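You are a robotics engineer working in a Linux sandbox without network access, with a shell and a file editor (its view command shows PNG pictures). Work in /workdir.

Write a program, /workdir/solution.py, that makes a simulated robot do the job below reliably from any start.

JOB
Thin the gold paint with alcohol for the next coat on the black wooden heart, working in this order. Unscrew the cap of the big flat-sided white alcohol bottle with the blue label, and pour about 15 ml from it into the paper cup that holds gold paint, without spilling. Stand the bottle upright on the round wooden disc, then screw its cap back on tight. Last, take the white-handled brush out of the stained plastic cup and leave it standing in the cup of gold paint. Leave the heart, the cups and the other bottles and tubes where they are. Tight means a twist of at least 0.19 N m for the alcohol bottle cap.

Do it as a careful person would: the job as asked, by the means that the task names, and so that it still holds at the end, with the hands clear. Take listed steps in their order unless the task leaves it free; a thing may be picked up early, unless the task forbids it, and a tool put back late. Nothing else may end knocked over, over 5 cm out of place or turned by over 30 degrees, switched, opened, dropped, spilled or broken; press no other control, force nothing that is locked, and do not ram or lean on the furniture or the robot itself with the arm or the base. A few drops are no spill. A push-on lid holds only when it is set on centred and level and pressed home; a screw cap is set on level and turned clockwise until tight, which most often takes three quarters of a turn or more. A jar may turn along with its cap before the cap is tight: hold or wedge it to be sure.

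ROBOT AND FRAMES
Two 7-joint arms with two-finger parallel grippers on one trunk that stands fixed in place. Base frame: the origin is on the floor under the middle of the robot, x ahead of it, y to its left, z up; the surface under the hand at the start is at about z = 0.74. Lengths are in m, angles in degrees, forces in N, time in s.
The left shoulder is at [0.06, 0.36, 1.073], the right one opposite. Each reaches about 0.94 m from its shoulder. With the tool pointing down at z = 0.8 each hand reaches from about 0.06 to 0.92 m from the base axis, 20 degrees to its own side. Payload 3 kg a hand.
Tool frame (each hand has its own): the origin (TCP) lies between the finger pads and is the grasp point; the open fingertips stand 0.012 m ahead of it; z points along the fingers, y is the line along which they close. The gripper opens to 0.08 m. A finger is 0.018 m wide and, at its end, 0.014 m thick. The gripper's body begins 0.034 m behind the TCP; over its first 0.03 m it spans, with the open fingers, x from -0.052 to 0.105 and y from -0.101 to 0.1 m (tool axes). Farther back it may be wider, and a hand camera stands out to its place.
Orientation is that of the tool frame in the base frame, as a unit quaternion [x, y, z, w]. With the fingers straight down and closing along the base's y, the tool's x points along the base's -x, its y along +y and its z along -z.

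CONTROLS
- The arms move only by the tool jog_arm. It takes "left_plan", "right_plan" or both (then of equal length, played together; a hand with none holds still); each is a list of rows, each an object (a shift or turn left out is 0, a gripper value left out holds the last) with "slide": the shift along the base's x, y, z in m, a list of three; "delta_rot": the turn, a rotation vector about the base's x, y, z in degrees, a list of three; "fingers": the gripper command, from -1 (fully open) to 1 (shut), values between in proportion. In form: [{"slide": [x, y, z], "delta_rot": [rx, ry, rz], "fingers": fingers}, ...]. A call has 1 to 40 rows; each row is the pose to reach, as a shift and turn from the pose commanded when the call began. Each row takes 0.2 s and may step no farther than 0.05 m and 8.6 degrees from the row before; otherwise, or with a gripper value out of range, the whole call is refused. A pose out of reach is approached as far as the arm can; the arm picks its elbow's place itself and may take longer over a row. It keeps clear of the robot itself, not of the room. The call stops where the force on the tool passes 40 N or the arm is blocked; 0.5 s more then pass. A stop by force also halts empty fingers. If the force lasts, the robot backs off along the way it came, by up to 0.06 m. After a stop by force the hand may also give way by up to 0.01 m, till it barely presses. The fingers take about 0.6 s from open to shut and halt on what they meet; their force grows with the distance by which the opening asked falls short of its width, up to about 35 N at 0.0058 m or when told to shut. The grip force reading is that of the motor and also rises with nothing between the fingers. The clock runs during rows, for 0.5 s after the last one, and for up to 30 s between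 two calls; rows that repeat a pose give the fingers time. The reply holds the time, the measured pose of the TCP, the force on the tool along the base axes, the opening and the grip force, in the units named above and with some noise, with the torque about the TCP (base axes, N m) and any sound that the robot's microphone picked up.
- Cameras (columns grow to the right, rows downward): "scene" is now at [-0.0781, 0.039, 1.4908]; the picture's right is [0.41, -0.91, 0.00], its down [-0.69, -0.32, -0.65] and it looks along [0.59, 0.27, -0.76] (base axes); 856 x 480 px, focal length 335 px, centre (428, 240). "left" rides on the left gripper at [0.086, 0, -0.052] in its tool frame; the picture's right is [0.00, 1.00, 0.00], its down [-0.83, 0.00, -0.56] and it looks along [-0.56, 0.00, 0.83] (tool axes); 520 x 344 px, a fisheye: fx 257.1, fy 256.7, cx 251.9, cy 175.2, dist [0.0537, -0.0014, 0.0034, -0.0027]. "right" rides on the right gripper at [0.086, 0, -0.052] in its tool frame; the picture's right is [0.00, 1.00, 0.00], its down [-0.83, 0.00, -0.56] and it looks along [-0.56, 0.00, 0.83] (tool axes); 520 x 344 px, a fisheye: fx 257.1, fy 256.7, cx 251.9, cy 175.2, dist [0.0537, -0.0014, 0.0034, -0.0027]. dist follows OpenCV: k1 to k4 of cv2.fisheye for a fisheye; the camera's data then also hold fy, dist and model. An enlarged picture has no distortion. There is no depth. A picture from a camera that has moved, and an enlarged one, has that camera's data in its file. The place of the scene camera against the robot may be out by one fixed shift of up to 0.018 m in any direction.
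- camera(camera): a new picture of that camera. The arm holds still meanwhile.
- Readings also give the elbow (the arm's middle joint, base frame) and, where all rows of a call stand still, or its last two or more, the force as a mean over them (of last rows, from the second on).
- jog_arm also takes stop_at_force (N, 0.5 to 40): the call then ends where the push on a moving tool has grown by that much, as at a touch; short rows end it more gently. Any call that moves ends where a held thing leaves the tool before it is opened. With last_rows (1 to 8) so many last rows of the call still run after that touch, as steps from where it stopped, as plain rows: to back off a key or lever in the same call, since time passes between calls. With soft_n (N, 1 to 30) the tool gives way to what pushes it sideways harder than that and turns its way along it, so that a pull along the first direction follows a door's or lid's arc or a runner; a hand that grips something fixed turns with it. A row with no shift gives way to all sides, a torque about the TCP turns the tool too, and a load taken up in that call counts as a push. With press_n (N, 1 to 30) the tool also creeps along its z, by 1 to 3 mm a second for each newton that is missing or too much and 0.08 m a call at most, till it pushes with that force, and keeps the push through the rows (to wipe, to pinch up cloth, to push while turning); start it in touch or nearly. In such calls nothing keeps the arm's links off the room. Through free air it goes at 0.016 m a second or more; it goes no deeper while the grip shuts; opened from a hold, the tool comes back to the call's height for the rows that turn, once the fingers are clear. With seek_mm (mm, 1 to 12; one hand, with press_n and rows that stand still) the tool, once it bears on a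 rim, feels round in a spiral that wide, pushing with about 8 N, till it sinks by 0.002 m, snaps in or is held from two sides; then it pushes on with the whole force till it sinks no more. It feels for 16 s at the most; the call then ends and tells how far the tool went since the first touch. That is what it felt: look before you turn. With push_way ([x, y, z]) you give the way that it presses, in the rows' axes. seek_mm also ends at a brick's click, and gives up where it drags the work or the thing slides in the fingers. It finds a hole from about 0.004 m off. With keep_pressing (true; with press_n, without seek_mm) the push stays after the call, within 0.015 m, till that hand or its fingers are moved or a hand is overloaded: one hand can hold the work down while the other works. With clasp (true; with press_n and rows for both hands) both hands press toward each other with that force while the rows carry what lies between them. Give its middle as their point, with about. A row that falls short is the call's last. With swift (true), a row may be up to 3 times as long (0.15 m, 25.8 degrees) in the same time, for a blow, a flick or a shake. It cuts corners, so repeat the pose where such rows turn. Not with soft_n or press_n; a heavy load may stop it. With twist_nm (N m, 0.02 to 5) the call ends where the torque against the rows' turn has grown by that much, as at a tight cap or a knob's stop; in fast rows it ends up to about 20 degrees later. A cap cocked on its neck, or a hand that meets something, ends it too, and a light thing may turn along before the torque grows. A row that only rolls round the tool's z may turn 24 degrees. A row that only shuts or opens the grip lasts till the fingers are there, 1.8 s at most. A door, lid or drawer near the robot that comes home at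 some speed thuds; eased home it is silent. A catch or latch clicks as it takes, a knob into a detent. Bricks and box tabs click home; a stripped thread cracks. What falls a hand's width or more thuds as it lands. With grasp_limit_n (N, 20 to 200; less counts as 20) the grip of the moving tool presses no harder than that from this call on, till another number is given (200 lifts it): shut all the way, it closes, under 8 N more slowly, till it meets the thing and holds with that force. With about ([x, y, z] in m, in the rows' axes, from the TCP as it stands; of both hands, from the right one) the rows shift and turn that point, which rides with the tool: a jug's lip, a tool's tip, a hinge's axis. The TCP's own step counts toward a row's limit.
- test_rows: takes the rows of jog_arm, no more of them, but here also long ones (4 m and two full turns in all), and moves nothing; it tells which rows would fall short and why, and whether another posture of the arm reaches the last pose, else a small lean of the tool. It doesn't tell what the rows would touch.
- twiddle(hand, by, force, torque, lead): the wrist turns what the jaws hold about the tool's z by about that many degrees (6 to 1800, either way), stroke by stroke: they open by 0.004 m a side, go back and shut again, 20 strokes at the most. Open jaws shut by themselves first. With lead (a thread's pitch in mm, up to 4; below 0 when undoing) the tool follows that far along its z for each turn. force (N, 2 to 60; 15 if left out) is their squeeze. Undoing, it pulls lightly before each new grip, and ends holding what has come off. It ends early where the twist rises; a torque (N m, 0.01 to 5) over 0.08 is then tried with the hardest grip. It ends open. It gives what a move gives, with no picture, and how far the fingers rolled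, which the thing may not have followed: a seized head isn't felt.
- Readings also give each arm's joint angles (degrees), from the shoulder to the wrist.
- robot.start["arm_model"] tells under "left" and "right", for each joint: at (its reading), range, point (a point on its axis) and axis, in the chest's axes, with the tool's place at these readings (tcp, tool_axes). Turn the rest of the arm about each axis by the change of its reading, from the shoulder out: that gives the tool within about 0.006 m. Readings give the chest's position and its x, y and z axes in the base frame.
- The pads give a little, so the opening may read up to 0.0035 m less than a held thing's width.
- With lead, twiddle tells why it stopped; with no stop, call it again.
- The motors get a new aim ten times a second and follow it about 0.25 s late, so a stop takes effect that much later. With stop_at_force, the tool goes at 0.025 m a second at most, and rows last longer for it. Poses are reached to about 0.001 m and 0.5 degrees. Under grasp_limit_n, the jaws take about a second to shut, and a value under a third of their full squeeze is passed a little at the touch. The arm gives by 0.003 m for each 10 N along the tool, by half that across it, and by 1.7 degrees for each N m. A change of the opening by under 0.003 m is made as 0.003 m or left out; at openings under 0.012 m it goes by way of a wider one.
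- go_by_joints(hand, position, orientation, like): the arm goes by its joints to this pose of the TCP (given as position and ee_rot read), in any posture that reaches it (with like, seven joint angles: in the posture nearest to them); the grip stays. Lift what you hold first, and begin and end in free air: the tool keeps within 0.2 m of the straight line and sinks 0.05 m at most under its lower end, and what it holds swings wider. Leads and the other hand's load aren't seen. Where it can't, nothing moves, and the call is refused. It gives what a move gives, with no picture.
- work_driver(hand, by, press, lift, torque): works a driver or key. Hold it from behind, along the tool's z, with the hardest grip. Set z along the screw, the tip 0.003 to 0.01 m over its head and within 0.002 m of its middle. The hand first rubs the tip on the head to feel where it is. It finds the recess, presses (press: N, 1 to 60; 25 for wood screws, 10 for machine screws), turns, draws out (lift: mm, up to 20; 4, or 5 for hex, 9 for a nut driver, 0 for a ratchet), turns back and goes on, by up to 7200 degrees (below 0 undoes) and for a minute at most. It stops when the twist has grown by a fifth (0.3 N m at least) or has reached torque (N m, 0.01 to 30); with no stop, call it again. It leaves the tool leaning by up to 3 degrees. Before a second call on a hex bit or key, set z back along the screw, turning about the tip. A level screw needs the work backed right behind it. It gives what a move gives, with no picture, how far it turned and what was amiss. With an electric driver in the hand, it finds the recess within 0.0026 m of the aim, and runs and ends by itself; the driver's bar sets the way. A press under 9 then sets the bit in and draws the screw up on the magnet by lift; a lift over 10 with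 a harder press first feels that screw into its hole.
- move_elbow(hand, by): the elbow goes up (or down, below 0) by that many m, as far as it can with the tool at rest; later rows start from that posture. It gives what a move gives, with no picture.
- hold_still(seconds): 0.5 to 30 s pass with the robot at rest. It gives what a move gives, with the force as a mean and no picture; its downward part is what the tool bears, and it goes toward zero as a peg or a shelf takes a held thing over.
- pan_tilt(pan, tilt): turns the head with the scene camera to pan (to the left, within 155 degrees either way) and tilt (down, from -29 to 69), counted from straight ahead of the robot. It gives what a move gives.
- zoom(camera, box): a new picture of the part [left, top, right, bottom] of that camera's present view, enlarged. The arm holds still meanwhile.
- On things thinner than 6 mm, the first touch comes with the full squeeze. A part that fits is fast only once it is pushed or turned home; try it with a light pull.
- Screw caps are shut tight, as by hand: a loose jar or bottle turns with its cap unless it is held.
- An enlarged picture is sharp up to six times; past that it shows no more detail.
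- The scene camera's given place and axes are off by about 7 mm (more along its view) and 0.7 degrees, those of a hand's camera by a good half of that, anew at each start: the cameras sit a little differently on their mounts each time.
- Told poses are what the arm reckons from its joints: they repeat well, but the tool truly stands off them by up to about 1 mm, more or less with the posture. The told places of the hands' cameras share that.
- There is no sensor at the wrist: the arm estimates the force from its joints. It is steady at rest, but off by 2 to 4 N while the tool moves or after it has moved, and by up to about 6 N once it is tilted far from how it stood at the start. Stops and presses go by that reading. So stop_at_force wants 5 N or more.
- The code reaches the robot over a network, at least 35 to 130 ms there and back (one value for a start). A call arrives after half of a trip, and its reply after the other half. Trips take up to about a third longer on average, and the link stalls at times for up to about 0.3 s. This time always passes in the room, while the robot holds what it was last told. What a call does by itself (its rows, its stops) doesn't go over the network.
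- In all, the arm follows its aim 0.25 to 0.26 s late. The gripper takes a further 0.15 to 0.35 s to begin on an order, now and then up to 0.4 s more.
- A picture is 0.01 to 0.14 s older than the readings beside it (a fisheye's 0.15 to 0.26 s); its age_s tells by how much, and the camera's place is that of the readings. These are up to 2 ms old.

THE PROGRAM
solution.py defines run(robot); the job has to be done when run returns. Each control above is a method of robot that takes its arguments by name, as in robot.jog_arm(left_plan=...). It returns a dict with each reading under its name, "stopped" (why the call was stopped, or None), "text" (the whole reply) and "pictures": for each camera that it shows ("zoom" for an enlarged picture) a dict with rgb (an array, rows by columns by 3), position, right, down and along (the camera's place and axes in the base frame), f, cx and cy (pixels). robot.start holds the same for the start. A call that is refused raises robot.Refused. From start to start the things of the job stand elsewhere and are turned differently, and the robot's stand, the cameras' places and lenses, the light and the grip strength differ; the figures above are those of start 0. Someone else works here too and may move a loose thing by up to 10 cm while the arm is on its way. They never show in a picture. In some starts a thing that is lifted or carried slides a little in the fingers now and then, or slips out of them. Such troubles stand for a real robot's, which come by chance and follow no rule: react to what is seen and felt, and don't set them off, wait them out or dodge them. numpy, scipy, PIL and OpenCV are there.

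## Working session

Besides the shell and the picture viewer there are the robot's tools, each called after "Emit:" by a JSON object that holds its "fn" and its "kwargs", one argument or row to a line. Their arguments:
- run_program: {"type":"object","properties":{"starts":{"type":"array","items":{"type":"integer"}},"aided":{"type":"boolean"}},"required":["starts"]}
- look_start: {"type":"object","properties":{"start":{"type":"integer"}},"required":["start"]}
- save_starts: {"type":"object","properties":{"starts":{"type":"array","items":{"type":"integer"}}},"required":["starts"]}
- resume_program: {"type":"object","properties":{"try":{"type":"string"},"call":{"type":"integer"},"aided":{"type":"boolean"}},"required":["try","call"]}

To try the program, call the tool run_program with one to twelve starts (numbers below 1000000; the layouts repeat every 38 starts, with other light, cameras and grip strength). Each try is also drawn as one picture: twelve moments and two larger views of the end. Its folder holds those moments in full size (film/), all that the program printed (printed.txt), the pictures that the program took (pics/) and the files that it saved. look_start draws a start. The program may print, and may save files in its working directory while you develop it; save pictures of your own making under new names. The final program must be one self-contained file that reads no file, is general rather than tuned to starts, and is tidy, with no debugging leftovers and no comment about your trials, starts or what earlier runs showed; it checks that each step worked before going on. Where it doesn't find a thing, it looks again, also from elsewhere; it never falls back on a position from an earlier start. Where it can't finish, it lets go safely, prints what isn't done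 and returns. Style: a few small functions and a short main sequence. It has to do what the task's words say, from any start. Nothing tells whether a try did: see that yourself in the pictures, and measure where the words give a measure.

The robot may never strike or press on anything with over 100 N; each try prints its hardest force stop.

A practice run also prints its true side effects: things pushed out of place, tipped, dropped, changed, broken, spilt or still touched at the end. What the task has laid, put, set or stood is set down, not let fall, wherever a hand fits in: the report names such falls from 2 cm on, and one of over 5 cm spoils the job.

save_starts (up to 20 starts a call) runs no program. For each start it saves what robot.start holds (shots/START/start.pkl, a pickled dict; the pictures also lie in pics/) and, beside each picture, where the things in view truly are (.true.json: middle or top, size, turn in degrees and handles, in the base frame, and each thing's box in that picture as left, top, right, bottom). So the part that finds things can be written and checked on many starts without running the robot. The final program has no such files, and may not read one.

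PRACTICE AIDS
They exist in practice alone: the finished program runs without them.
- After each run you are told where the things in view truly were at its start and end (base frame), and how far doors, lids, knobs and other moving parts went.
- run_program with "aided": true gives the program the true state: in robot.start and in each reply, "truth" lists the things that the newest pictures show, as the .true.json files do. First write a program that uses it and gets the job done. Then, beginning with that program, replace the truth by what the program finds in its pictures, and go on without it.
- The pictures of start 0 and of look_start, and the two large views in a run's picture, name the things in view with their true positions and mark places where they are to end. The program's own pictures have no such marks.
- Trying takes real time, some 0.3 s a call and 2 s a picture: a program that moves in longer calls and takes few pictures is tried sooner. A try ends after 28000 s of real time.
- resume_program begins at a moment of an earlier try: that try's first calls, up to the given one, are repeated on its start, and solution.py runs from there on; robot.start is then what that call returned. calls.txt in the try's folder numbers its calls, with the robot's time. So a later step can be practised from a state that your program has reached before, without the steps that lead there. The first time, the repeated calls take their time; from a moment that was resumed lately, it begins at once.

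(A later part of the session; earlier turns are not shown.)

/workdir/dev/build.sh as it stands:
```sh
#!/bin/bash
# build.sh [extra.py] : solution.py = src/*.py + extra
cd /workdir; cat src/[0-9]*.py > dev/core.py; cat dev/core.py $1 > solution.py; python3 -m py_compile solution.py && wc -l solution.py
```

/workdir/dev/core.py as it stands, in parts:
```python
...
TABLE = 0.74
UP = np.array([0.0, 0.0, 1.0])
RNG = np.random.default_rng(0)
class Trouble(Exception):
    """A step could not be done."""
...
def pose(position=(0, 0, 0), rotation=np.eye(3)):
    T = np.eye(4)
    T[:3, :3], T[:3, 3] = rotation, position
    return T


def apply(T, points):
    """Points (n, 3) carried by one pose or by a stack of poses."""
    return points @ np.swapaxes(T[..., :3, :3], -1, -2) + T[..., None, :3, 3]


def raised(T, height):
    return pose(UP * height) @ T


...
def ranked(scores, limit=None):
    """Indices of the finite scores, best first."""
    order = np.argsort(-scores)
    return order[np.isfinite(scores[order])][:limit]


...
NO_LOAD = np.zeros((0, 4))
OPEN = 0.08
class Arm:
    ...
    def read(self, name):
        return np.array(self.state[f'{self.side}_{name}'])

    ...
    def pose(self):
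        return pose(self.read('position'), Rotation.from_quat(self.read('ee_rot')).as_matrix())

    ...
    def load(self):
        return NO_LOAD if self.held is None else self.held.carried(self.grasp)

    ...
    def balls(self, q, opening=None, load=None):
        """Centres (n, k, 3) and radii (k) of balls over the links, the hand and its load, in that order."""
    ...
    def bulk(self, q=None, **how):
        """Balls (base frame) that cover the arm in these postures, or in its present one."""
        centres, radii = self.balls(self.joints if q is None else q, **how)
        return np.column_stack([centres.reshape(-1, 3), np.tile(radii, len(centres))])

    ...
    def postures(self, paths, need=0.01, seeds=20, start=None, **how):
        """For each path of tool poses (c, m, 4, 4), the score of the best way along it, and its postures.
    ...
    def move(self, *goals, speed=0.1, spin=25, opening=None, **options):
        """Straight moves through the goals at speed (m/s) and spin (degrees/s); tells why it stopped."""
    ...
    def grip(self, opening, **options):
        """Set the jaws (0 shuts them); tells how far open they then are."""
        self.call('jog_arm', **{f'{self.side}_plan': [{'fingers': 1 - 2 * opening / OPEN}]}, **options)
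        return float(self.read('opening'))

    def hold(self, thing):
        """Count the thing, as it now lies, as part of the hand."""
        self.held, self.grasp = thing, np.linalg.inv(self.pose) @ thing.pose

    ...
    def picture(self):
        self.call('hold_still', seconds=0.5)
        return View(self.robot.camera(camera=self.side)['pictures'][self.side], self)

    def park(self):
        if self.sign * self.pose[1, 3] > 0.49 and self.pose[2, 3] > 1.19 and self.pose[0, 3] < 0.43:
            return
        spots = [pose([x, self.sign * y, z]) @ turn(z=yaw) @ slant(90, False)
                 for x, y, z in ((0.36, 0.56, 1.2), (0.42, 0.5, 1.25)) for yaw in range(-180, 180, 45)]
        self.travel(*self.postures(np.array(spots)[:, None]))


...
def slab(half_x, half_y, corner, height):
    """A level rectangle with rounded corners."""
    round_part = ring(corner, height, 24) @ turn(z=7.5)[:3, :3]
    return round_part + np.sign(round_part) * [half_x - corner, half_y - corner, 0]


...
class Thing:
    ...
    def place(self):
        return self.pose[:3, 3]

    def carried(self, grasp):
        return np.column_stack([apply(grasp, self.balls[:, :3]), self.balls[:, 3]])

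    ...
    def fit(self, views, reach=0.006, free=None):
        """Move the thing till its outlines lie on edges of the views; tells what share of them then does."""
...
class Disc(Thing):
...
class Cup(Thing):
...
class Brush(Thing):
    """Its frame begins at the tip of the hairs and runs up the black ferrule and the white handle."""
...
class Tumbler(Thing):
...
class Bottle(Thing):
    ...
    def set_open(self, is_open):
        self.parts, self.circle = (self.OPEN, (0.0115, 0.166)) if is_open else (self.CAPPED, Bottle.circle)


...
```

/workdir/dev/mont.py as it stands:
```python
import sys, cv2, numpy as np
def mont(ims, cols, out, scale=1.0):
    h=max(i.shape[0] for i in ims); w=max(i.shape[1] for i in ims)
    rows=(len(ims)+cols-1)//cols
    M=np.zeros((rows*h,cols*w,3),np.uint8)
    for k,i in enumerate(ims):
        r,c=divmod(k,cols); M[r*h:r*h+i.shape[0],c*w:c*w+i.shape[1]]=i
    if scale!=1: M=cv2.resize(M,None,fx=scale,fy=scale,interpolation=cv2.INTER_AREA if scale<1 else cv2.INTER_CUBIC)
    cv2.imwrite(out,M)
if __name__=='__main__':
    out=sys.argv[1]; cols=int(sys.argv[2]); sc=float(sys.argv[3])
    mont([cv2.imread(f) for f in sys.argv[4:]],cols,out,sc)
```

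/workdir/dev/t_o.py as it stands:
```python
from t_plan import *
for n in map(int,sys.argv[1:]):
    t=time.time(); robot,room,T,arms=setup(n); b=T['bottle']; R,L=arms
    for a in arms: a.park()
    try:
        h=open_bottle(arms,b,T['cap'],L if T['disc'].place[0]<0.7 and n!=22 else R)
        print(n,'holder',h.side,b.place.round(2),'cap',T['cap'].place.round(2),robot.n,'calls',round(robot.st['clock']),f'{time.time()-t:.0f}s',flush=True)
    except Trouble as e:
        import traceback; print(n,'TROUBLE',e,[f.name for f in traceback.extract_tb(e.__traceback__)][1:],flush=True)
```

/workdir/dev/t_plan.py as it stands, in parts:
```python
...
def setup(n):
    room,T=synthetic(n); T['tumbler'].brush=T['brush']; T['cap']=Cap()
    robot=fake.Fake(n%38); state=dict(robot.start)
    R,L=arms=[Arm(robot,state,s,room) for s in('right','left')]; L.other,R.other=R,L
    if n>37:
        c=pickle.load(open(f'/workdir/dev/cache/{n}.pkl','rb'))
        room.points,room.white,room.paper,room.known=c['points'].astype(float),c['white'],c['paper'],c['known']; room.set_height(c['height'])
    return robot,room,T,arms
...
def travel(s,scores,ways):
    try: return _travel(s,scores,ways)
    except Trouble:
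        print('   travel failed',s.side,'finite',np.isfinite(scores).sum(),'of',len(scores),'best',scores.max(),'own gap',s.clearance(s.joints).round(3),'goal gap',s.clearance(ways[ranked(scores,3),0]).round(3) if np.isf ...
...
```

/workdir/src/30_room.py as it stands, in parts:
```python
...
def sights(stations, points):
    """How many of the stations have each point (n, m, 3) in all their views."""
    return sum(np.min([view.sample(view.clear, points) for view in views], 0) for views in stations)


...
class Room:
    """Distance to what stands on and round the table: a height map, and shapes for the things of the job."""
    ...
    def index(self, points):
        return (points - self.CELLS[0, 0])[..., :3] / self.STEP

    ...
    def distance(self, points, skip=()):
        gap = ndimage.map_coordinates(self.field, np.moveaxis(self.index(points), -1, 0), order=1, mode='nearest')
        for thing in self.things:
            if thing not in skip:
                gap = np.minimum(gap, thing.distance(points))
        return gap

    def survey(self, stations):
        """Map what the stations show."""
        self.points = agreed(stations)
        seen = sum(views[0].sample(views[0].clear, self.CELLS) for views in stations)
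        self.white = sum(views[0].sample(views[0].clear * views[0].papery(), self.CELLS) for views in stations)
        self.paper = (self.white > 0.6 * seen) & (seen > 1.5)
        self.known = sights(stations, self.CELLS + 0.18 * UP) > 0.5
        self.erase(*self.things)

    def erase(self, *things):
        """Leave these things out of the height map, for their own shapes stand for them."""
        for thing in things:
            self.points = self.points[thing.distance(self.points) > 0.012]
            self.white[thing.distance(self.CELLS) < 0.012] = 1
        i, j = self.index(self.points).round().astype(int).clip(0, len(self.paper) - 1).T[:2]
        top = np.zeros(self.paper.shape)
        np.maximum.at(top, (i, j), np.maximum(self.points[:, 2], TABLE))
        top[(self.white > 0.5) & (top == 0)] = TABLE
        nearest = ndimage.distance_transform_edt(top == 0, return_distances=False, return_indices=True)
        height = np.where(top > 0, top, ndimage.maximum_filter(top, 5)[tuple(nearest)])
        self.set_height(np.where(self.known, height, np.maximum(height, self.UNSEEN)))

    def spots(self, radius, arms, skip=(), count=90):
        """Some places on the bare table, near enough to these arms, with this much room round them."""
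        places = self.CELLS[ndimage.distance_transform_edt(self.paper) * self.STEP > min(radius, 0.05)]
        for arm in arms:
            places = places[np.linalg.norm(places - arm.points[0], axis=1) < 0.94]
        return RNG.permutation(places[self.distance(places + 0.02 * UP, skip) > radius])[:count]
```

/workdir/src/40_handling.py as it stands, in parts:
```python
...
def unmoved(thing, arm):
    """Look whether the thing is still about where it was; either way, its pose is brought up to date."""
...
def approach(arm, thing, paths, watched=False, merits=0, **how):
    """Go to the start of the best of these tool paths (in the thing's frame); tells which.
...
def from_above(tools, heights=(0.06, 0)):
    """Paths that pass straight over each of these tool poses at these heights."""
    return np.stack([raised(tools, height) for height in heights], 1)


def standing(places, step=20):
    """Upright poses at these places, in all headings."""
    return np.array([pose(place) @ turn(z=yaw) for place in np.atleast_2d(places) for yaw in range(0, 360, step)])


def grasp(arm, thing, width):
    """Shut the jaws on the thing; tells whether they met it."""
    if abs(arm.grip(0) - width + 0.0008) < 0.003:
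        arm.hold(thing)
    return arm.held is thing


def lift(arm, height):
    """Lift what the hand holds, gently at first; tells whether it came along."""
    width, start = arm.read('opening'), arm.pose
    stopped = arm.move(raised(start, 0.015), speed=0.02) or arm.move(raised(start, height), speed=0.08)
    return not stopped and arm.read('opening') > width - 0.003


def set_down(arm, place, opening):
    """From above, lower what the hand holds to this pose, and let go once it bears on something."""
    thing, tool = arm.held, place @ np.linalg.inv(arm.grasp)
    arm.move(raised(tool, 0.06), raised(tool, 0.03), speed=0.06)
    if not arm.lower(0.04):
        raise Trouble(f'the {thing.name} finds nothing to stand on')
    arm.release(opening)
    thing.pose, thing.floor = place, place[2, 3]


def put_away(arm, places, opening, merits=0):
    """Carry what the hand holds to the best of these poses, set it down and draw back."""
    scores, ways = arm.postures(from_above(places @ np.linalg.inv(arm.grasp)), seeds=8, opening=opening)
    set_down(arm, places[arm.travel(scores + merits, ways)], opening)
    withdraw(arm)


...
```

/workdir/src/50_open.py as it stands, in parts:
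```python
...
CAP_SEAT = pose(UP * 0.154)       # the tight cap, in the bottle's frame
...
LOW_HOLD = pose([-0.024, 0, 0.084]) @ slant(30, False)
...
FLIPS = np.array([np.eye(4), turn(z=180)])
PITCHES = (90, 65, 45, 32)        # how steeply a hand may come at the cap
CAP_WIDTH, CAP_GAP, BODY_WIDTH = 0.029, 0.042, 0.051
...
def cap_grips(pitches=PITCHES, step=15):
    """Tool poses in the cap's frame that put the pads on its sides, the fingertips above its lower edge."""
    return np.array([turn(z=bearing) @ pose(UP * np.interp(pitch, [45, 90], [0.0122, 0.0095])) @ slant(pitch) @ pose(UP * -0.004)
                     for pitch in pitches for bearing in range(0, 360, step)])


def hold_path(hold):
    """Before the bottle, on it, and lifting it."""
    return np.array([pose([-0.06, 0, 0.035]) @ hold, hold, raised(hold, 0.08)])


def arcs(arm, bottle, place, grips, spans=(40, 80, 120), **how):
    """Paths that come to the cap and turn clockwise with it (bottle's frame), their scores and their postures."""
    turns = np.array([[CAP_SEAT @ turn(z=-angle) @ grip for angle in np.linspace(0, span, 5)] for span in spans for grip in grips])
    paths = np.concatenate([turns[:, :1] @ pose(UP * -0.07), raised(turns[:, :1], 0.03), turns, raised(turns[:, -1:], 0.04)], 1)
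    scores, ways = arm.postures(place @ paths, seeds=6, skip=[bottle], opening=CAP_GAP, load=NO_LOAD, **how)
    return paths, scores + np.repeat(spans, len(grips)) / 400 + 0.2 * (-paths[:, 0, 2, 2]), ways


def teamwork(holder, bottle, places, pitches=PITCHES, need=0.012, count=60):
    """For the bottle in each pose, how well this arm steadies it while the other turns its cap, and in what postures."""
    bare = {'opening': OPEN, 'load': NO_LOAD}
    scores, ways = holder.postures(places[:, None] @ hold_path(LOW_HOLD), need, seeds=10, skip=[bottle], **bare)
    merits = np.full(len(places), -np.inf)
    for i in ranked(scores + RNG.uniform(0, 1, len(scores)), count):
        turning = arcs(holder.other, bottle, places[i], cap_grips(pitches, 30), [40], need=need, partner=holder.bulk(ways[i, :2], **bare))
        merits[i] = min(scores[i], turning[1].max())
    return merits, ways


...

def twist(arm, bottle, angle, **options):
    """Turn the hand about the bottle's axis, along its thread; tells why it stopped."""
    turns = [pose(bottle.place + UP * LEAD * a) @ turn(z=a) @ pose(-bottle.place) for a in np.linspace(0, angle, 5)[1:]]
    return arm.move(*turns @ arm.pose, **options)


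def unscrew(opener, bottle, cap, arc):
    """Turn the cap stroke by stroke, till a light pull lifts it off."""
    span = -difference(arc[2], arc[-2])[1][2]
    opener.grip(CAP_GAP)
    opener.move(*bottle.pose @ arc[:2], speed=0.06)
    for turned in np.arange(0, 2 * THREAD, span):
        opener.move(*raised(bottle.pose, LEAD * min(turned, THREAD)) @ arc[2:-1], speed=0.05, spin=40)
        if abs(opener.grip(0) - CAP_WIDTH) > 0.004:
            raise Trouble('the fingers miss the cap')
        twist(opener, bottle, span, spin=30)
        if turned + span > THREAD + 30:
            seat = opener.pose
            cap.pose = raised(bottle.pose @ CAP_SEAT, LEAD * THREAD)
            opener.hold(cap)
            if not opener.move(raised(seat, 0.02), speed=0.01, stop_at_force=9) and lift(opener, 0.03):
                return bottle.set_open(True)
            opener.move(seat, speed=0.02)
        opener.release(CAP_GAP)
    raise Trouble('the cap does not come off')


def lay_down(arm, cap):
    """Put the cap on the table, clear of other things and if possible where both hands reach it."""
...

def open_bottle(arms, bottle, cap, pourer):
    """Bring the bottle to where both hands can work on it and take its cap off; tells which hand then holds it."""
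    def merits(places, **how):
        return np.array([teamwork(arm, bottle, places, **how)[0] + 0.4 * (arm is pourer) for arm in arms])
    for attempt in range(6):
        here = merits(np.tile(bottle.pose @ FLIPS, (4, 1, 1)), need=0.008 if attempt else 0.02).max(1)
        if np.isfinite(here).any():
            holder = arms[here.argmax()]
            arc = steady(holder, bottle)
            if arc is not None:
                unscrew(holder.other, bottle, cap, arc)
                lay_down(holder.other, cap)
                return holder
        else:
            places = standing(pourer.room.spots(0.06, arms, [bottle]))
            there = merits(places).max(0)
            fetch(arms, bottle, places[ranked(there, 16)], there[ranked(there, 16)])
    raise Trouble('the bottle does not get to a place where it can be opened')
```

```bash
cd /workdir; python3 - <<'EOF'
p='/workdir/src/50_open.py'; s=open(p).read()
s=s.replace("PITCHES = (90, 65, 45, 32)        # how","PITCHES = (90, 65, 45)            # how")
s=s.replace("def arcs(arm, bottle, place, grips, spans=(40, 80, 120), **how):","def arcs(arm, bottle, place, grips, spans, **how):")
s=s.replace("scores, ways = arm.postures(place @ paths, seeds=6, skip=[bottle], opening=CAP_GAP, load=NO_LOAD, **how)","scores, ways = arm.postures(place @ paths, skip=[bottle], opening=CAP_GAP, load=NO_LOAD, **how)")
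a=s.index("def teamwork("); b=s.index("def twist(")
s=s[:a]+'''def teamwork(holder, bottle, places, pitches=PITCHES, need=0.012, seeds=8):
    """For the bottle in each pose, how well this arm steadies it while the other turns its cap, and in what postures."""
    bare = {'opening': OPEN, 'load': NO_LOAD}
    scores, ways = holder.postures(places[:, None] @ hold_path(LOW_HOLD), need, seeds, skip=[bottle], **bare)
    merits = np.full(len(places), -np.inf)
    for i in ranked(scores + RNG.uniform(0, 1, len(scores)), 80):
        turning = arcs(holder.other, bottle, places[i], cap_grips(pitches, 30), [40], need=need, seeds=seeds,
                       partner=holder.bulk(ways[i, :2], **bare))[1]
        merits[i] = min(scores[i], turning.max())
    return merits, ways


def fetch(arms, bottle, places, merits):
    """Carry the bottle by its cap to the best of these poses that a hand can give it."""
    grips = CAP_SEAT @ cap_grips()
    paths = from_above(grips, (0.06, 0, 0.06, 0.13, 0.2))
    places, merits = (places[:, None] @ FLIPS).reshape(-1, 4, 4), np.repeat(merits, 2)
    choices = []
    for arm in arms:
        scores = arm.postures(bottle.pose @ paths, seeds=40, skip=[bottle], opening=0.05)[0]
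        onward = np.full(len(grips), -np.inf)
        for i in ranked(scores, 30):
            ends = arm.postures(from_above(places @ grips[i]), 0.012, 6, skip=[bottle], opening=0.05)[0]
            onward[i] = np.minimum(ends, merits).max()
        choices.append(((scores + onward).max(), arm, onward))
    _, arm, onward = max(choices, key=lambda choice: choice[0])
    arm.grip(0.05)
    i = approach(arm, bottle, paths, merits=onward, seeds=60)
    arm.move(*bottle.pose @ paths[i, :2], speed=0.06)
    grasp(arm, bottle, CAP_WIDTH)
    lift(arm, 0.2)
    put_away(arm, places, 0.05, merits)


def best_team(holders, bottle, pitches=PITCHES, need=0.007):
    """For the bottle where it stands: the arm to steady it (the first if it can), the bottle's pose for that, and the postures."""
    places = np.tile(bottle.pose @ FLIPS, (5, 1, 1))
    plans = [teamwork(holder, bottle, places, pitches, need, 20) for holder in holders]
    merits = np.array([merits + 0.4 * (holder is holders[0]) for holder, (merits, _) in zip(holders, plans)])
    k, i = np.unravel_index(merits.argmax(), merits.shape)
    return (holders[k], places[i], plans[k][1][i]) if np.isfinite(merits[k, i]) else None


def over_cap(arm, bottle, pitches, **how):
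    """Bring the hand before the bottle's top, see that the bottle is there, and tell the arc to turn the cap through."""
    paths, *choices = arcs(arm, bottle, bottle.pose, cap_grips(pitches), (40, 80, 120), need=0.005, seeds=30, **how)
    arc = paths[arm.travel(*choices)]
    if not unmoved(bottle, arm):
        raise Trouble('the bottle has been moved')
    return arc


def steady(holder, place, way, bottle, pitches=PITCHES):
    """Grip the standing bottle's body, with the other hand ready over its top; tells that hand's arc."""
    bottle.pose = place
    holder.grip(OPEN)
    holder.travel(np.zeros(1), way[None])
    arc = over_cap(holder.other, bottle, pitches, partner=holder.bulk(way[:2]))
    holder.move(*bottle.pose @ hold_path(LOW_HOLD)[:2], speed=0.06)
    grasp(holder, bottle, BODY_WIDTH)
    bottle.fit([holder.other.picture()], 0.004)
    holder.hold(bottle)
    return arc


'''+s[b:]
s=s.replace('''            if not opener.move(raised(seat, 0.02), speed=0.01, stop_at_force=9) and lift(opener, 0.03):
                return bottle.set_open(True)
''','''            if not opener.move(raised(seat, 0.02), speed=0.01, stop_at_force=9):
                bottle.set_open(True)
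                return lift(opener, 0.03)
''')
a=s.index("def open_bottle(")
s=s[:a]+'''def open_bottle(arms, bottle, cap):
    """Bring the bottle to where both hands can work on it, and take its cap off. The first arm holds it if it can."""
    for fetched in range(4):
        team = best_team(arms, bottle, need=0.007 if fetched else 0.015)
        if team:
            opener = team[0].other
            unscrew(opener, bottle, cap, steady(*team, bottle))
            return lay_down(opener, cap)
        places = standing(arms[0].room.spots(0.06, arms, [bottle]))
        merits = np.max([teamwork(arm, bottle, places)[0] + 0.4 * (arm is arms[0]) for arm in arms], 0)
        merits = np.maximum(merits, RNG.uniform(-2, -1, len(merits)))
        chosen = np.append(ranked(merits, 24), ranked(-merits, 16))
        fetch(arms, bottle, places[chosen], merits[chosen])
    raise Trouble('the bottle does not get to a place where it can be opened')
'''
open(p,'w').write(s)
p='/workdir/src/40_handling.py'; s=open(p).read()
a=s.index("def grasp("); b=s.index("def set_down(")
s=s[:a]+'''def grasp(arm, thing, width):
    """Shut the jaws on the thing."""
    if abs(arm.grip(0) - width + 0.0008) > 0.003:
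        raise Trouble(f'the fingers miss the {thing.name}')
    arm.hold(thing)


def lift(arm, height):
    """Lift what the hand holds, gently at first."""
    start = arm.pose
    if arm.move(raised(start, 0.015), speed=0.02) or arm.move(raised(start, height), speed=0.08):
        raise Trouble(f'the {arm.side} hand is stopped as it lifts')


'''+s[b:]
s=s.replace("scores, ways = arm.postures(from_above(places @ np.linalg.inv(arm.grasp)), seeds=8, opening=opening)","scores, ways = arm.postures(from_above(places @ np.linalg.inv(arm.grasp)), seeds=12, opening=opening)")
open(p,'w').write(s)
p='/workdir/dev/t_o.py'; s=open(p).read()
s=s.replace("h=open_bottle(arms,b,T['cap'],L if T['disc'].place[0]<0.7 and n!=22 else R)","open_bottle([L,R] if T['disc'].place[0]<0.7 and n!=22 else [R,L],b,T['cap']); h=L if L.held else R")
open(p,'w').write(s)
EOF
dev/build.sh; cd dev; (OMP_NUM_THREADS=1 timeout 560 python3 t_o.py 75 41 55 51 22 75 75 8 > /tmp/a.txt 2>&1 &  OMP_NUM_THREADS=1 timeout 560 python3 t_o.py 74 64 38 61 46 74 69 43 47 > /tmp/b.txt 2>&1; wait); cat /tmp/a.txt /tmp/b.txt
```

```text
1162 solution.py
   travel failed right finite 0 of 720 best -inf own gap [0.03] goal gap  [ 35.  65. -39.  50.  83.  76.  83.] [ 25.  92.  -4.   6.  41. 105.  60.] [ 0.82 -0.    0.96]
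75 TROUBLE the right arm finds no clear way ['open_bottle', 'lay_down', 'put_away', 'travel', 'travel']
41 holder right [ 0.5  -0.29  0.74] cap [0.74 0.14 0.74] 103 calls 148 26s
   travel failed left finite 0 of 720 best -inf own gap [0.026] goal gap  [  3.  18.  13. 112.  -5.  51. -11.] [  31.   80.   11.   26.  -12.   74. -114.] [0.65 0.19 0.96]
55 TROUBLE the left arm finds no clear way ['open_bottle', 'lay_down', 'put_away', 'travel', 'travel']
51 holder left [ 0.42 -0.43  0.74] cap [ 0.37 -0.62  0.74] 74 calls 123 29s
22 holder left [ 0.49 -0.38  0.74] cap [ 0.32 -0.73  0.74] 76 calls 126 29s
   travel failed right finite 0 of 720 best -inf own gap [0.03] goal gap  [ 31.  70. -30.  36.  75.  72.  91.] [ -5.  69.  -5.  45.  21. 109.  20.] [0.82 0.05 0.96]
75 TROUBLE the right arm finds no clear way ['open_bottle', 'lay_down', 'put_away', 'travel', 'travel']
   travel failed right finite 0 of 720 best -inf own gap [0.03] goal gap  [-140.  -69.  146.   39.   78.   75.   88.] [-164.  -86.  146.    6.   30.  131.  -11.] [0.75 0.14 0.96]
75 TROUBLE the right arm finds no clear way ['open_bottle', 'lay_down', 'put_away', 'travel', 'travel']
   fake: fell short
8 holder left [ 0.56 -0.21  0.74] cap [ 0.77 -0.28  0.74] 80 calls 132 43s
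   travel failed right finite 0 of 720 best -inf own gap [0.03] goal gap  [ 47.  26. -37. 103.   9.  80. -19.] [ 59.  21. -31. 137.   4.  49. -21.] [ 0.6  -0.25  0.96]
74 TROUBLE the right arm finds no clear way ['open_bottle', 'lay_down', 'put_away', 'travel', 'travel']
64 holder right [0.68 0.12 0.74] cap [0.7  0.24 0.74] 101 calls 145 25s
   travel failed right finite 26 of 720 best 2.0033490061990884 own gap [0.018] goal gap [0.055 0.057 0.059] [ 130.  -64.  -80.  150.  -93.   61. -111.] [ 62.  75. -74. 100.  88.  95.  25.] [ 0.35 -0.    0.96]
38 TROUBLE the right arm finds no clear way ['open_bottle', 'lay_down', 'put_away', 'travel', 'travel']
61 holder left [ 0.29 -0.14  0.74] cap [ 0.47 -0.3   0.74] 97 calls 139 33s
   travel failed left finite 0 of 72 best -inf own gap [0.075] goal gap  [ -5. -31. -12. 122.  -6.  88. -15.] [ -4.  80.  -7.   6.   7.  94. 119.] [0.42 0.5  1.25]
46 TROUBLE the left arm finds no clear way ['open_bottle', 'fetch', 'approach', 'travel', 'travel']
   travel failed right finite 0 of 720 best -inf own gap [0.03] goal gap  [132. -61. -97. 100. -53. 103.  23.] [ 164.  -99. -109.    6.  -74.  121.  -59.] [ 0.6  -0.26  0.96]
74 TROUBLE the right arm finds no clear way ['open_bottle', 'lay_down', 'put_away', 'travel', 'travel']
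   travel failed left finite 0 of 72 best -inf own gap [0.043] goal gap  [-40. -36.   5. 134.   3.  82.   8.] [   5.   75.   14.   14.  -14.   91. -100.] [0.36 0.56 1.2 ]
69 TROUBLE the left arm finds no clear way ['open_bottle', 'fetch', 'approach', 'travel', 'travel']
   travel failed left finite 0 of 72 best -inf own gap [0.078] goal gap  [ -6. -31. -11. 122.  -6.  88. -16.] [12. 72.  2. 19. -2. 88. 92.] [0.42 0.5  1.25]
43 TROUBLE the left arm finds no clear way ['open_bottle', 'fetch', 'approach', 'travel', 'travel']
47 holder left [ 0.45 -0.38  0.74] cap [ 0.35 -0.58  0.74] 110 calls 159 37s
```

```bash
cd /workdir/dev; cat > t_d.py <<'EOF'
from t_plan import *
for n in (46,69,43):
    robot,room,T,arms=setup(n); b=T['bottle']; R,L=arms
    for a in arms: a.park()
    grips = CAP_SEAT @ cap_grips()
    for hs in ((0.06,0),(0.06,0,0.06,0.13),(0.06, 0, 0.06, 0.13, 0.2)):
        s=L.postures(b.pose@from_above(grips,hs),seeds=40,skip=[b],opening=0.05)[0]; print(n,b.place,hs,np.isfinite(s).reshape(3,-1).sum(1),s.max())
robot,room,T,arms=setup(55); b=T['bottle']; R,L=arms
for a in arms: a.park()
for a in arms:
  spots=room.spots(0.05,[a],count=40)
  for p in (90,65,45):
    g=cap_grips([p],30)
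    P=from_above((standing(spots,360)[:,None]@g).reshape(-1,4,4))
    print(a.side,p,np.isfinite(a.postures(P,seeds=12,opening=0.05)[0]).sum(),np.isfinite(a.postures(P,seeds=12,opening=0.05,load=T['cap'].carried(np.linalg.inv(g[0])))[0]).sum(),len(P))
EOF
python3 t_d.py
```

```text
46 [0.955 0.423 0.74 ] (0.06, 0) [0 0 0] -inf
46 [0.955 0.423 0.74 ] (0.06, 0, 0.06, 0.13) [0 0 0] -inf
46 [0.955 0.423 0.74 ] (0.06, 0, 0.06, 0.13, 0.2) [0 0 0] -inf
69 [0.959 0.249 0.74 ] (0.06, 0) [0 0 0] -inf
69 [0.959 0.249 0.74 ] (0.06, 0, 0.06, 0.13) [0 0 1] 0.37507264685387326
69 [0.959 0.249 0.74 ] (0.06, 0, 0.06, 0.13, 0.2) [0 0 0] -inf
43 [0.936 0.164 0.74 ] (0.06, 0) [0 0 1] 0.7713057926064448
43 [0.936 0.164 0.74 ] (0.06, 0, 0.06, 0.13) [0 0 1] 0.6897728513241256
43 [0.936 0.164 0.74 ] (0.06, 0, 0.06, 0.13, 0.2) [0 0 1] 0.6851962023923182
right 90 34 30 480
right 65 17 12 480
right 45 1 1 480
left 90 94 94 480
left 65 131 134 480
left 45 94 90 480
```

```bash
cd /workdir/dev; cat > t_d.py <<'EOF'
from t_plan import *
np.set_printoptions(precision=3,suppress=True,linewidth=200)
for n in (46,69,43,8,31,5,7,35,22,28):
    robot,room,T,arms=setup(n); b=T['bottle']; R,L=arms
    for a in arms: a.park()
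    A=R if n==22 else L
    for p in (55,45,38,30):
        grips = CAP_SEAT @ cap_grips([p],6)
        s,w=A.postures(b.pose@from_above(grips,(0.06,0)),need=-0.03,seeds=60,skip=[b],opening=0.05)
        if s.max()<-9: print(n,p,'none'); continue
        i=s.argmax(); q=w[i,1]; c,r=A.balls(q,0.05); g=room.distance(c[0],[b])-r; k=g[2:].argmin()+2
        print(n,p,np.isfinite(s).sum(),round(s[i],2),q.round(),'ball',k,c[0,k],round(g[k],3))
EOF
python3 t_d.py
```

```text
46 55 3 -0.27 [ -27.   85.   65.   37.  -57.   46. -198.] ball 35 [0.989 0.411 1.015] -0.004
46 45 6 0.05 [  3.  73. -26.  41.  73.  46. 107.] ball 35 [0.969 0.414 1.02 ] 0.001
46 38 6 0.42 [ -4.  71. -10.  41.  68.  45.  96.] ball 35 [0.957 0.422 1.021] 0.003
46 30 7 0.75 [-12.  70.   8.  46.  65.  39.  86.] ball 41 [0.935 0.399 0.907] 0.007
69 55 6 0.29 [  11.   72.   -8.   40.    5.   33. -175.] ball 41 [0.957 0.218 0.906] 0.0
69 45 11 0.43 [  -3.   70.   19.   49.  -52.   23. -138.] ball 41 [0.96  0.218 0.907] 0.001
69 38 14 0.42 [  -7.   71.   24.   50.  -74.   19. -122.] ball 41 [0.96  0.218 0.907] 0.001
69 30 14 0.43 [   5.   70.   -4.   49.  -69.    5. -104.] ball 41 [0.96  0.218 0.907] 0.001
43 55 9 0.71 [ -10.   85.   65.   38.  -58.   45. -195.] ball 39 [0.953 0.19  0.906] 0.006
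43 45 14 0.95 [ 15.  75. -19.  35.  65.  49. 107.] ball 39 [0.96  0.183 0.907] 0.015
43 38 16 1.2 [ 23.  75. -38.  42.  95.  52.  96.] ball 39 [0.96  0.183 0.907] 0.015
43 30 17 1.11 [ 15.  70. -15.  47.  87.  44.  84.] ball 39 [0.96  0.183 0.907] 0.014
8 55 10 1.34 [  -1.   68.   -3.   45.  -15.   34. -150.] ball 12 [0.769 0.405 1.038] 0.097
8 45 15 1.34 [   2.   69.   -8.   44.  -37.   36. -114.] ball 12 [0.772 0.38  1.037] 0.101
8 38 15 1.35 [  3.  71.  -6.  42. -51.  40. -99.] ball 20 [0.843 0.426 0.965] 0.102
8 30 17 1.36 [-9. 69.  2. 46. 71. 41. 85.] ball 11 [0.727 0.482 0.953] 0.031
31 55 6 1.24 [  10.   72.   -7.   40.    3.   33. -174.] ball 31 [0.895 0.262 0.93 ] 0.066
31 45 11 1.32 [   7.   69.    1.   46.  -40.   28. -127.] ball 32 [0.877 0.236 0.933] 0.061
31 38 14 1.33 [  11.   71.   -3.   42.  -53.   34. -104.] ball 13 [0.878 0.3   0.943] 0.06
31 30 15 1.33 [  8.  68.  -1.  49. -75.  26. -89.] ball 32 [0.875 0.226 0.911] 0.054
5 55 9 1.37 [  19.   69.  -11.   44.   -6.   35. -151.] ball 31 [0.871 0.167 0.93 ] 0.046
5 45 14 1.37 [  20.   68.  -11.   48.  -31.   31. -119.] ball 31 [0.869 0.152 0.919] 0.04
5 38 16 1.38 [  21.   69.  -13.   48.  -45.   33. -102.] ball 31 [0.869 0.145 0.91 ] 0.04
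5 30 17 1.37 [ 23.  68. -15.  50. -60.  31. -87.] ball 32 [0.853 0.137 0.911] 0.033
7 55 6 1.31 [   4.   71.   -1.   41.    3.   33. -183.] ball 13 [0.937 0.387 0.955] 0.052
7 45 11 1.37 [   9.   71.   -8.   43.  -32.   31. -124.] ball 32 [0.885 0.276 0.933] 0.059
7 38 14 1.37 [  12.   71.  -13.   44.  -42.   31. -107.] ball 32 [0.886 0.266 0.923] 0.054
7 30 15 1.37 [ 10.  70.  -9.  46. -65.  30. -90.] ball 32 [0.884 0.265 0.911] 0.047
35 55 8 1.34 [   8.   71.  -12.   42.    5.   33. -169.] ball 11 [0.773 0.39  1.037] 0.1
35 45 12 1.37 [  12.   72.  -17.   42.  -22.   34. -122.] ball 13 [0.884 0.371 0.949] 0.107
35 38 14 1.37 [  13.   70.  -19.   48.  -36.   28. -109.] ball 13 [0.88  0.369 0.943] 0.105
35 30 16 1.37 [ 15.  72. -22.  45. -48.  32. -92.] ball 13 [0.872 0.357 0.936] 0.104
22 55 6 1.25 [  -2.   72.   -1.   40.    3.   34. -182.] ball 10 [ 0.833 -0.306  1.008] 0.094
22 45 11 1.36 [   2.   71.   -6.   42.  -34.   32. -123.] ball 10 [ 0.808 -0.299  0.949] 0.045
22 38 14 1.37 [   3.   72.   -5.   42.  -50.   34. -105.] ball 10 [ 0.8   -0.306  0.932] 0.041
22 30 15 1.36 [  5.  70. -11.  46. -62.  30. -91.] ball 10 [ 0.789 -0.33   0.914] 0.034
28 55 6 1.31 [   2.   71.    0.   41.   -1.   33. -178.] ball 13 [0.932 0.408 0.955] 0.043
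28 45 11 1.36 [   3.   70.   -0.   45.  -40.   29. -125.] ball 13 [0.894 0.384 0.949] 0.052
28 38 14 1.36 [   3.   70.    2.   45.  -59.   31. -105.] ball 13 [0.883 0.374 0.943] 0.051
28 30 15 1.36 [  4.  71.   3.  44. -75.  37. -88.] ball 32 [0.888 0.283 0.911] 0.051
```

```bash
cd /workdir/dev; cat > t_d.py <<'EOF'
from t_plan import *
ims=[]
for n in (38,43,46,47,51,61,69,75):
    robot,room,T,arms=setup(n); b=T['bottle']
    im=cv2.applyColorMap(np.clip((room.height-0.72)/0.28*255,0,255).astype(np.uint8),cv2.COLORMAP_TURBO); im[room.paper&(room.height<0.754)]=230
    i,j=room.index(b.place)[:2].round().astype(int); c=np.ascontiguousarray(im[i-40:i+40,j-40:j+40][::-1,::-1]); c=cv2.resize(c,None,fx=5,fy=5,interpolation=cv2.INTER_NEAREST)
    P=room.points[(np.abs(room.points[:,:2]-b.place[:2]).max(1)<0.24)&(room.points[:,2]>0.86)]
    for p in P: cv2.circle(c,(int(197-(p[1]-b.place[1])/0.0012),int(197-(p[0]-b.place[0])/0.0012)),1,(0,0,0),-1)
    o=apply(b.pose,slab(0.038,0.0255,0.01,0)); cv2.polylines(c,[np.array([(197-(p[1]-b.place[1])/0.0012,197-(p[0]-b.place[0])/0.0012) for p in o],np.int32)],True,(255,0,255),1)
    ims.append(c)
mont(ims,4,'/tmp/m.png')
EOF
python3 t_d.py; cat mkcache.py
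```

```text
from world import *
os.makedirs('cache',exist_ok=True)
for d in sys.argv[1:]:
    V,arms=cached(d); n=int(d.split('start')[-1]); b=Brush(); things=[Bottle(),Cup(),Disc(),Tumbler(b)]
    ok=[find(t,V[::3]+V[1::3],np.array([0.62,0,0]),0.64) for t in things]
    room=Room(); room.things=things+[b]; room.survey([V[i:i+3] for i in range(0,len(V),3)])
    st=json.loads(open(d+'/log.jsonl').readline())['r']
    key=json.load(open(d+'/pics/000_left.json'))['position']
    pickle.dump(dict(key=key,n=n,mounts={a.side:a.mount for a in arms},poses={type(t).__name__:t.pose for t in room.things},points=room.points.astype(np.float32),white=room.white,paper=room.paper,known=room.known,height=room.height),open(f'cache/{n}.pkl','wb'))
    print(d,ok,key,len(room.points),flush=True); cv2.imwrite(f'cache/{n}.png',draw(room))
```

View /tmp/m.png

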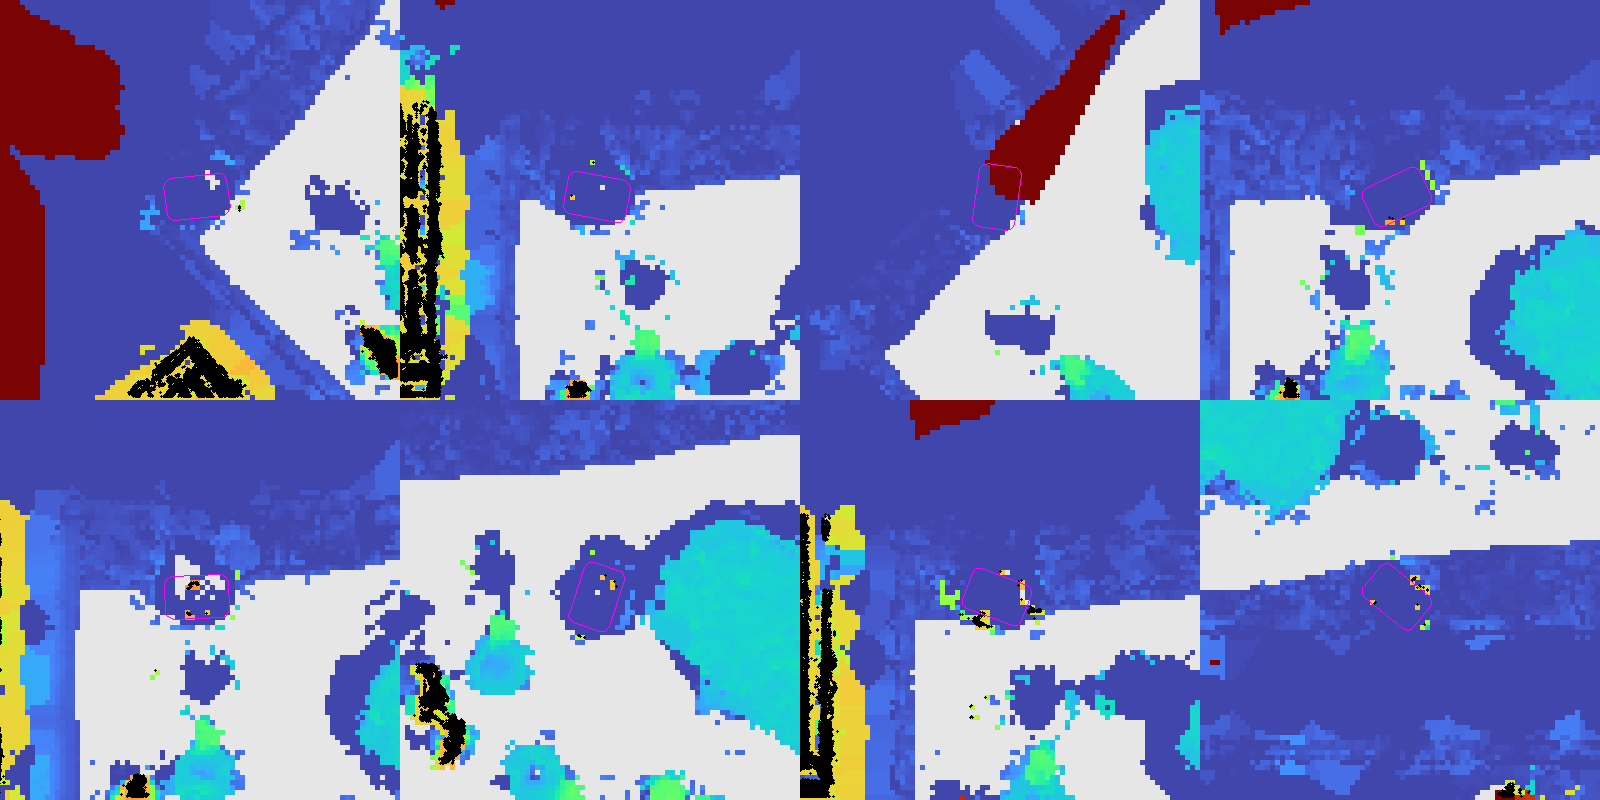

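```bash
cd /workdir; python3 - <<'EOF'
p='/workdir/src/30_room.py'; s=open(p).read()
s=s.replace("self.points = self.points[thing.distance(self.points) > 0.012]","self.points = self.points[thing.distance(self.points) > np.where(self.points[:, 2] > TABLE + 0.09, 0.035, 0.012)]")
s=s.replace("self.known = sights(stations, self.CELLS + 0.18 * UP) > 0.5","self.known = (sights(stations, self.CELLS + 0.18 * UP) > 0.5) | ndimage.maximum_filter(self.paper, 21)")
open(p,'w').write(s)
EOF
dev/build.sh; cd dev; python3 - <<'EOF'
from world import *
for f in sorted(glob.glob('cache/*.pkl')):
    c=pickle.load(open(f,'rb')); room=Room(); b=Brush(); things=[Bottle(),Cup(),Disc(),Tumbler(b),b]
    for t in things: t.pose=c['poses'][type(t).__name__]
    room.points,room.white,room.paper=c['points'].astype(float),c['white'],c['paper']; room.known=c['known']|ndimage.maximum_filter(room.paper,21); room.erase(*things)
    c.update(points=room.points.astype(np.float32),known=room.known,height=room.height); pickle.dump(c,open(f,'wb'))
EOF
cat > t_d.py <<'EOF'
from t_plan import *
np.set_printoptions(precision=3,suppress=True,linewidth=200)
def ld(arm,cap):
    spots=arm.room.spots(0.05,[arm],count=40); print(arm.side,arm.pose,arm.grasp,arm.other.pose[:3,3],spots[:,:2].T)
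    P=from_above(standing(spots,30)@np.linalg.inv(arm.grasp))
    for k in ({},dict(need=-0.05),dict(partner=arm.other.column),dict(load=NO_LOAD)):
        s,w=arm.postures(P,seeds=12,opening=0.05,**k); print(list(k),np.isfinite(s).sum(),s.max())
core.lay_down=ld
for n in (55,74,74):
    robot,room,T,arms=setup(n); b=T['bottle']; R,L=arms
    for a in arms: a.park()
    open_bottle([R,L],b,T['cap'])
EOF
python3 t_d.py
```

```text
1162 solution.py
left [[-0.174  0.985 -0.     0.678]
 [ 0.985  0.174 -0.     0.09 ]
 [ 0.    -0.    -1.     0.962]
 [ 0.     0.     0.     1.   ]] [[ 1.    -0.     0.     0.   ]
 [-0.    -1.    -0.     0.   ]
 [ 0.     0.    -1.     0.014]
 [ 0.     0.     0.     1.   ]] [0.682 0.066 0.824] [[ 0.894  0.738  0.93   0.888  0.792  0.906  0.354  0.372  0.906  0.816  0.75   0.318  0.762  0.792  0.75   0.606  0.924  0.72   0.87   0.918  0.906  0.78   0.918  0.822  0.534  0.9    0.924  0.756
   0.876  0.9    0.906  0.822  0.786  0.882  0.876  0.876  0.858  0.9    0.81   0.882]
 [ 0.252 -0.102  0.36   0.396  0.042  0.48  -0.384 -0.348  0.228  0.096  0.018  0.156 -0.108  0.678 -0.03  -0.294  0.27  -0.018  0.3    0.234  0.186  0.684  0.318  0.006  0.102  0.222  0.324 -0.06
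   0.228  0.162  0.312  0.768  0.75   0.606  0.558  0.126  0.108  0.27  -0.054  0.624]]
[] 16 1.4957849318725787
['need'] 47 1.4985395122019942
['partner'] 51 1.5527979937946856
['load'] 15 1.502776091488542
right [[-0.903  0.087 -0.421  0.59 ]
 [ 0.079  0.996  0.037 -0.252]
 [ 0.423  0.    -0.906  0.963]
 [ 0.     0.     0.     1.   ]] [[-0.875 -0.235  0.423 -0.005]
 [-0.259  0.966 -0.     0.   ]
 [-0.408 -0.109 -0.906  0.014]
 [ 0.     0.     0.     1.   ]] [ 0.565 -0.244  0.824] [[ 0.924  0.708  0.792  0.87   0.498  0.906  0.9    0.48   0.45   0.792  0.81   0.852  0.858  0.438  0.45   0.852  0.762  0.828  0.864  0.834  0.78   0.738  0.684  0.456  0.888  0.906  0.75   0.87
   0.45   0.81   0.414  0.768  0.708  0.882  0.726  0.858  0.798  0.684  0.462  0.75 ]
 [-0.45  -0.174 -0.012 -0.264 -0.24  -0.168 -0.21  -0.444 -0.27   0.102 -0.006 -0.252 -0.276  0.228 -0.204 -0.264  0.138  0.024 -0.204 -0.006  0.084  0.162 -0.192 -0.282 -0.132 -0.192  0.144 -0.156
   0.21   0.006  0.168  0.144 -0.186 -0.228 -0.204 -0.216  0.114 -0.234 -0.228  0.114]]
[] 0 -inf
['need'] 55 0.5784956213185838
['partner'] 1 0.5427657287499531
['load'] 1 0.8774911538258019
right [[-0.641 -0.707 -0.299  0.643]
 [-0.641  0.707 -0.299 -0.215]
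 [ 0.423  0.    -0.906  0.963]
 [ 0.     0.     0.     1.   ]] [[-0.641 -0.641  0.423 -0.005]
 [-0.707  0.707  0.    -0.   ]
 [-0.299 -0.299 -0.906  0.014]
 [ 0.     0.     0.     1.   ]] [ 0.618 -0.216  0.824] [[ 0.408  0.774  0.462  0.732  0.456  0.918  0.738  0.804  0.816  0.768  0.762  0.816  0.426  0.9    0.444  0.708  0.81   0.882  0.744  0.54   0.894  0.474  0.45   0.804  0.9    0.888  0.81   0.822
   0.888  0.774  0.732  0.9    0.786  0.816  0.774  0.882  0.912  0.504  0.78   0.456]
 [-0.036  0.114 -0.21   0.132  0.21  -0.456  0.138  0.018  0.072  0.096  0.144  0.036  0.198 -0.228 -0.18   0.156 -0.006 -0.18   0.132 -0.27  -0.234 -0.246  0.216  0.006 -0.15  -0.162  0.036 -0.006
  -0.228  0.126  0.156 -0.21   0.108 -0.018  0.096 -0.162 -0.21  -0.234  0.102 -0.258]]
[] 0 -inf
['need'] 10 -0.6632884470486944
['partner'] 0 -inf
['load'] 0 -inf
```

```bash
cd /workdir; ls runs/00[5-9]*/pics runs/013*/pics | tr '\n' ' ' | sed 's/[0-9]*_[a-z]*.json//g' | cut -c1-3000; python3 dev/mont.py /tmp/m.png 2 1.4 runs/010_start13/pics/079_right.png runs/010_start13/pics/088_left.png
```

```text
runs/005_start13/pics:  000_left.png  000_right.png  000_scene.png  runs/006_start13/pics:  000_left.png  000_right.png  000_scene.png  004_left.png  006_left.png  008_left.png  010_left.png  013_left.png  015_left.png  018_left.png  024_left.png  030_right.png  032_right.png  035_left.png  037_left.png  038_scene.png  039_scene.png  040_zoom.png  043_left.png  044_scene.png  045_zoom.png  runs/007_start13/pics:  046_zoom.png  050_left.png  051_zoom.png  059_left.png  060_zoom.png  062_zoom.png  064_zoom.png  067_zoom.png  069_zoom.png  072_zoom.png  074_zoom.png  076_zoom.png  078_zoom.png  081_zoom.png  083_zoom.png  runs/008_start13/pics:  047_zoom.png  051_left.png  052_zoom.png  057_right.png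  059_right.png  062_right.png  064_right.png  066_right.png  068_right.png  070_right.png  073_right.png  075_right.png  077_right.png  runs/009_start13/pics:  078_right.png  088_left.png  089_zoom.png  091_zoom.png  093_zoom.png  096_zoom.png  098_zoom.png  100_zoom.png  102_zoom.png  104_zoom.png  107_zoom.png  109_zoom.png  runs/013_start13/pics:  000_left.png  000_right.png  000_scene.png  011_right.png  012_zoom.png  018_right.png  019_zoom.png  022_right.png  023_zoom.png 
```

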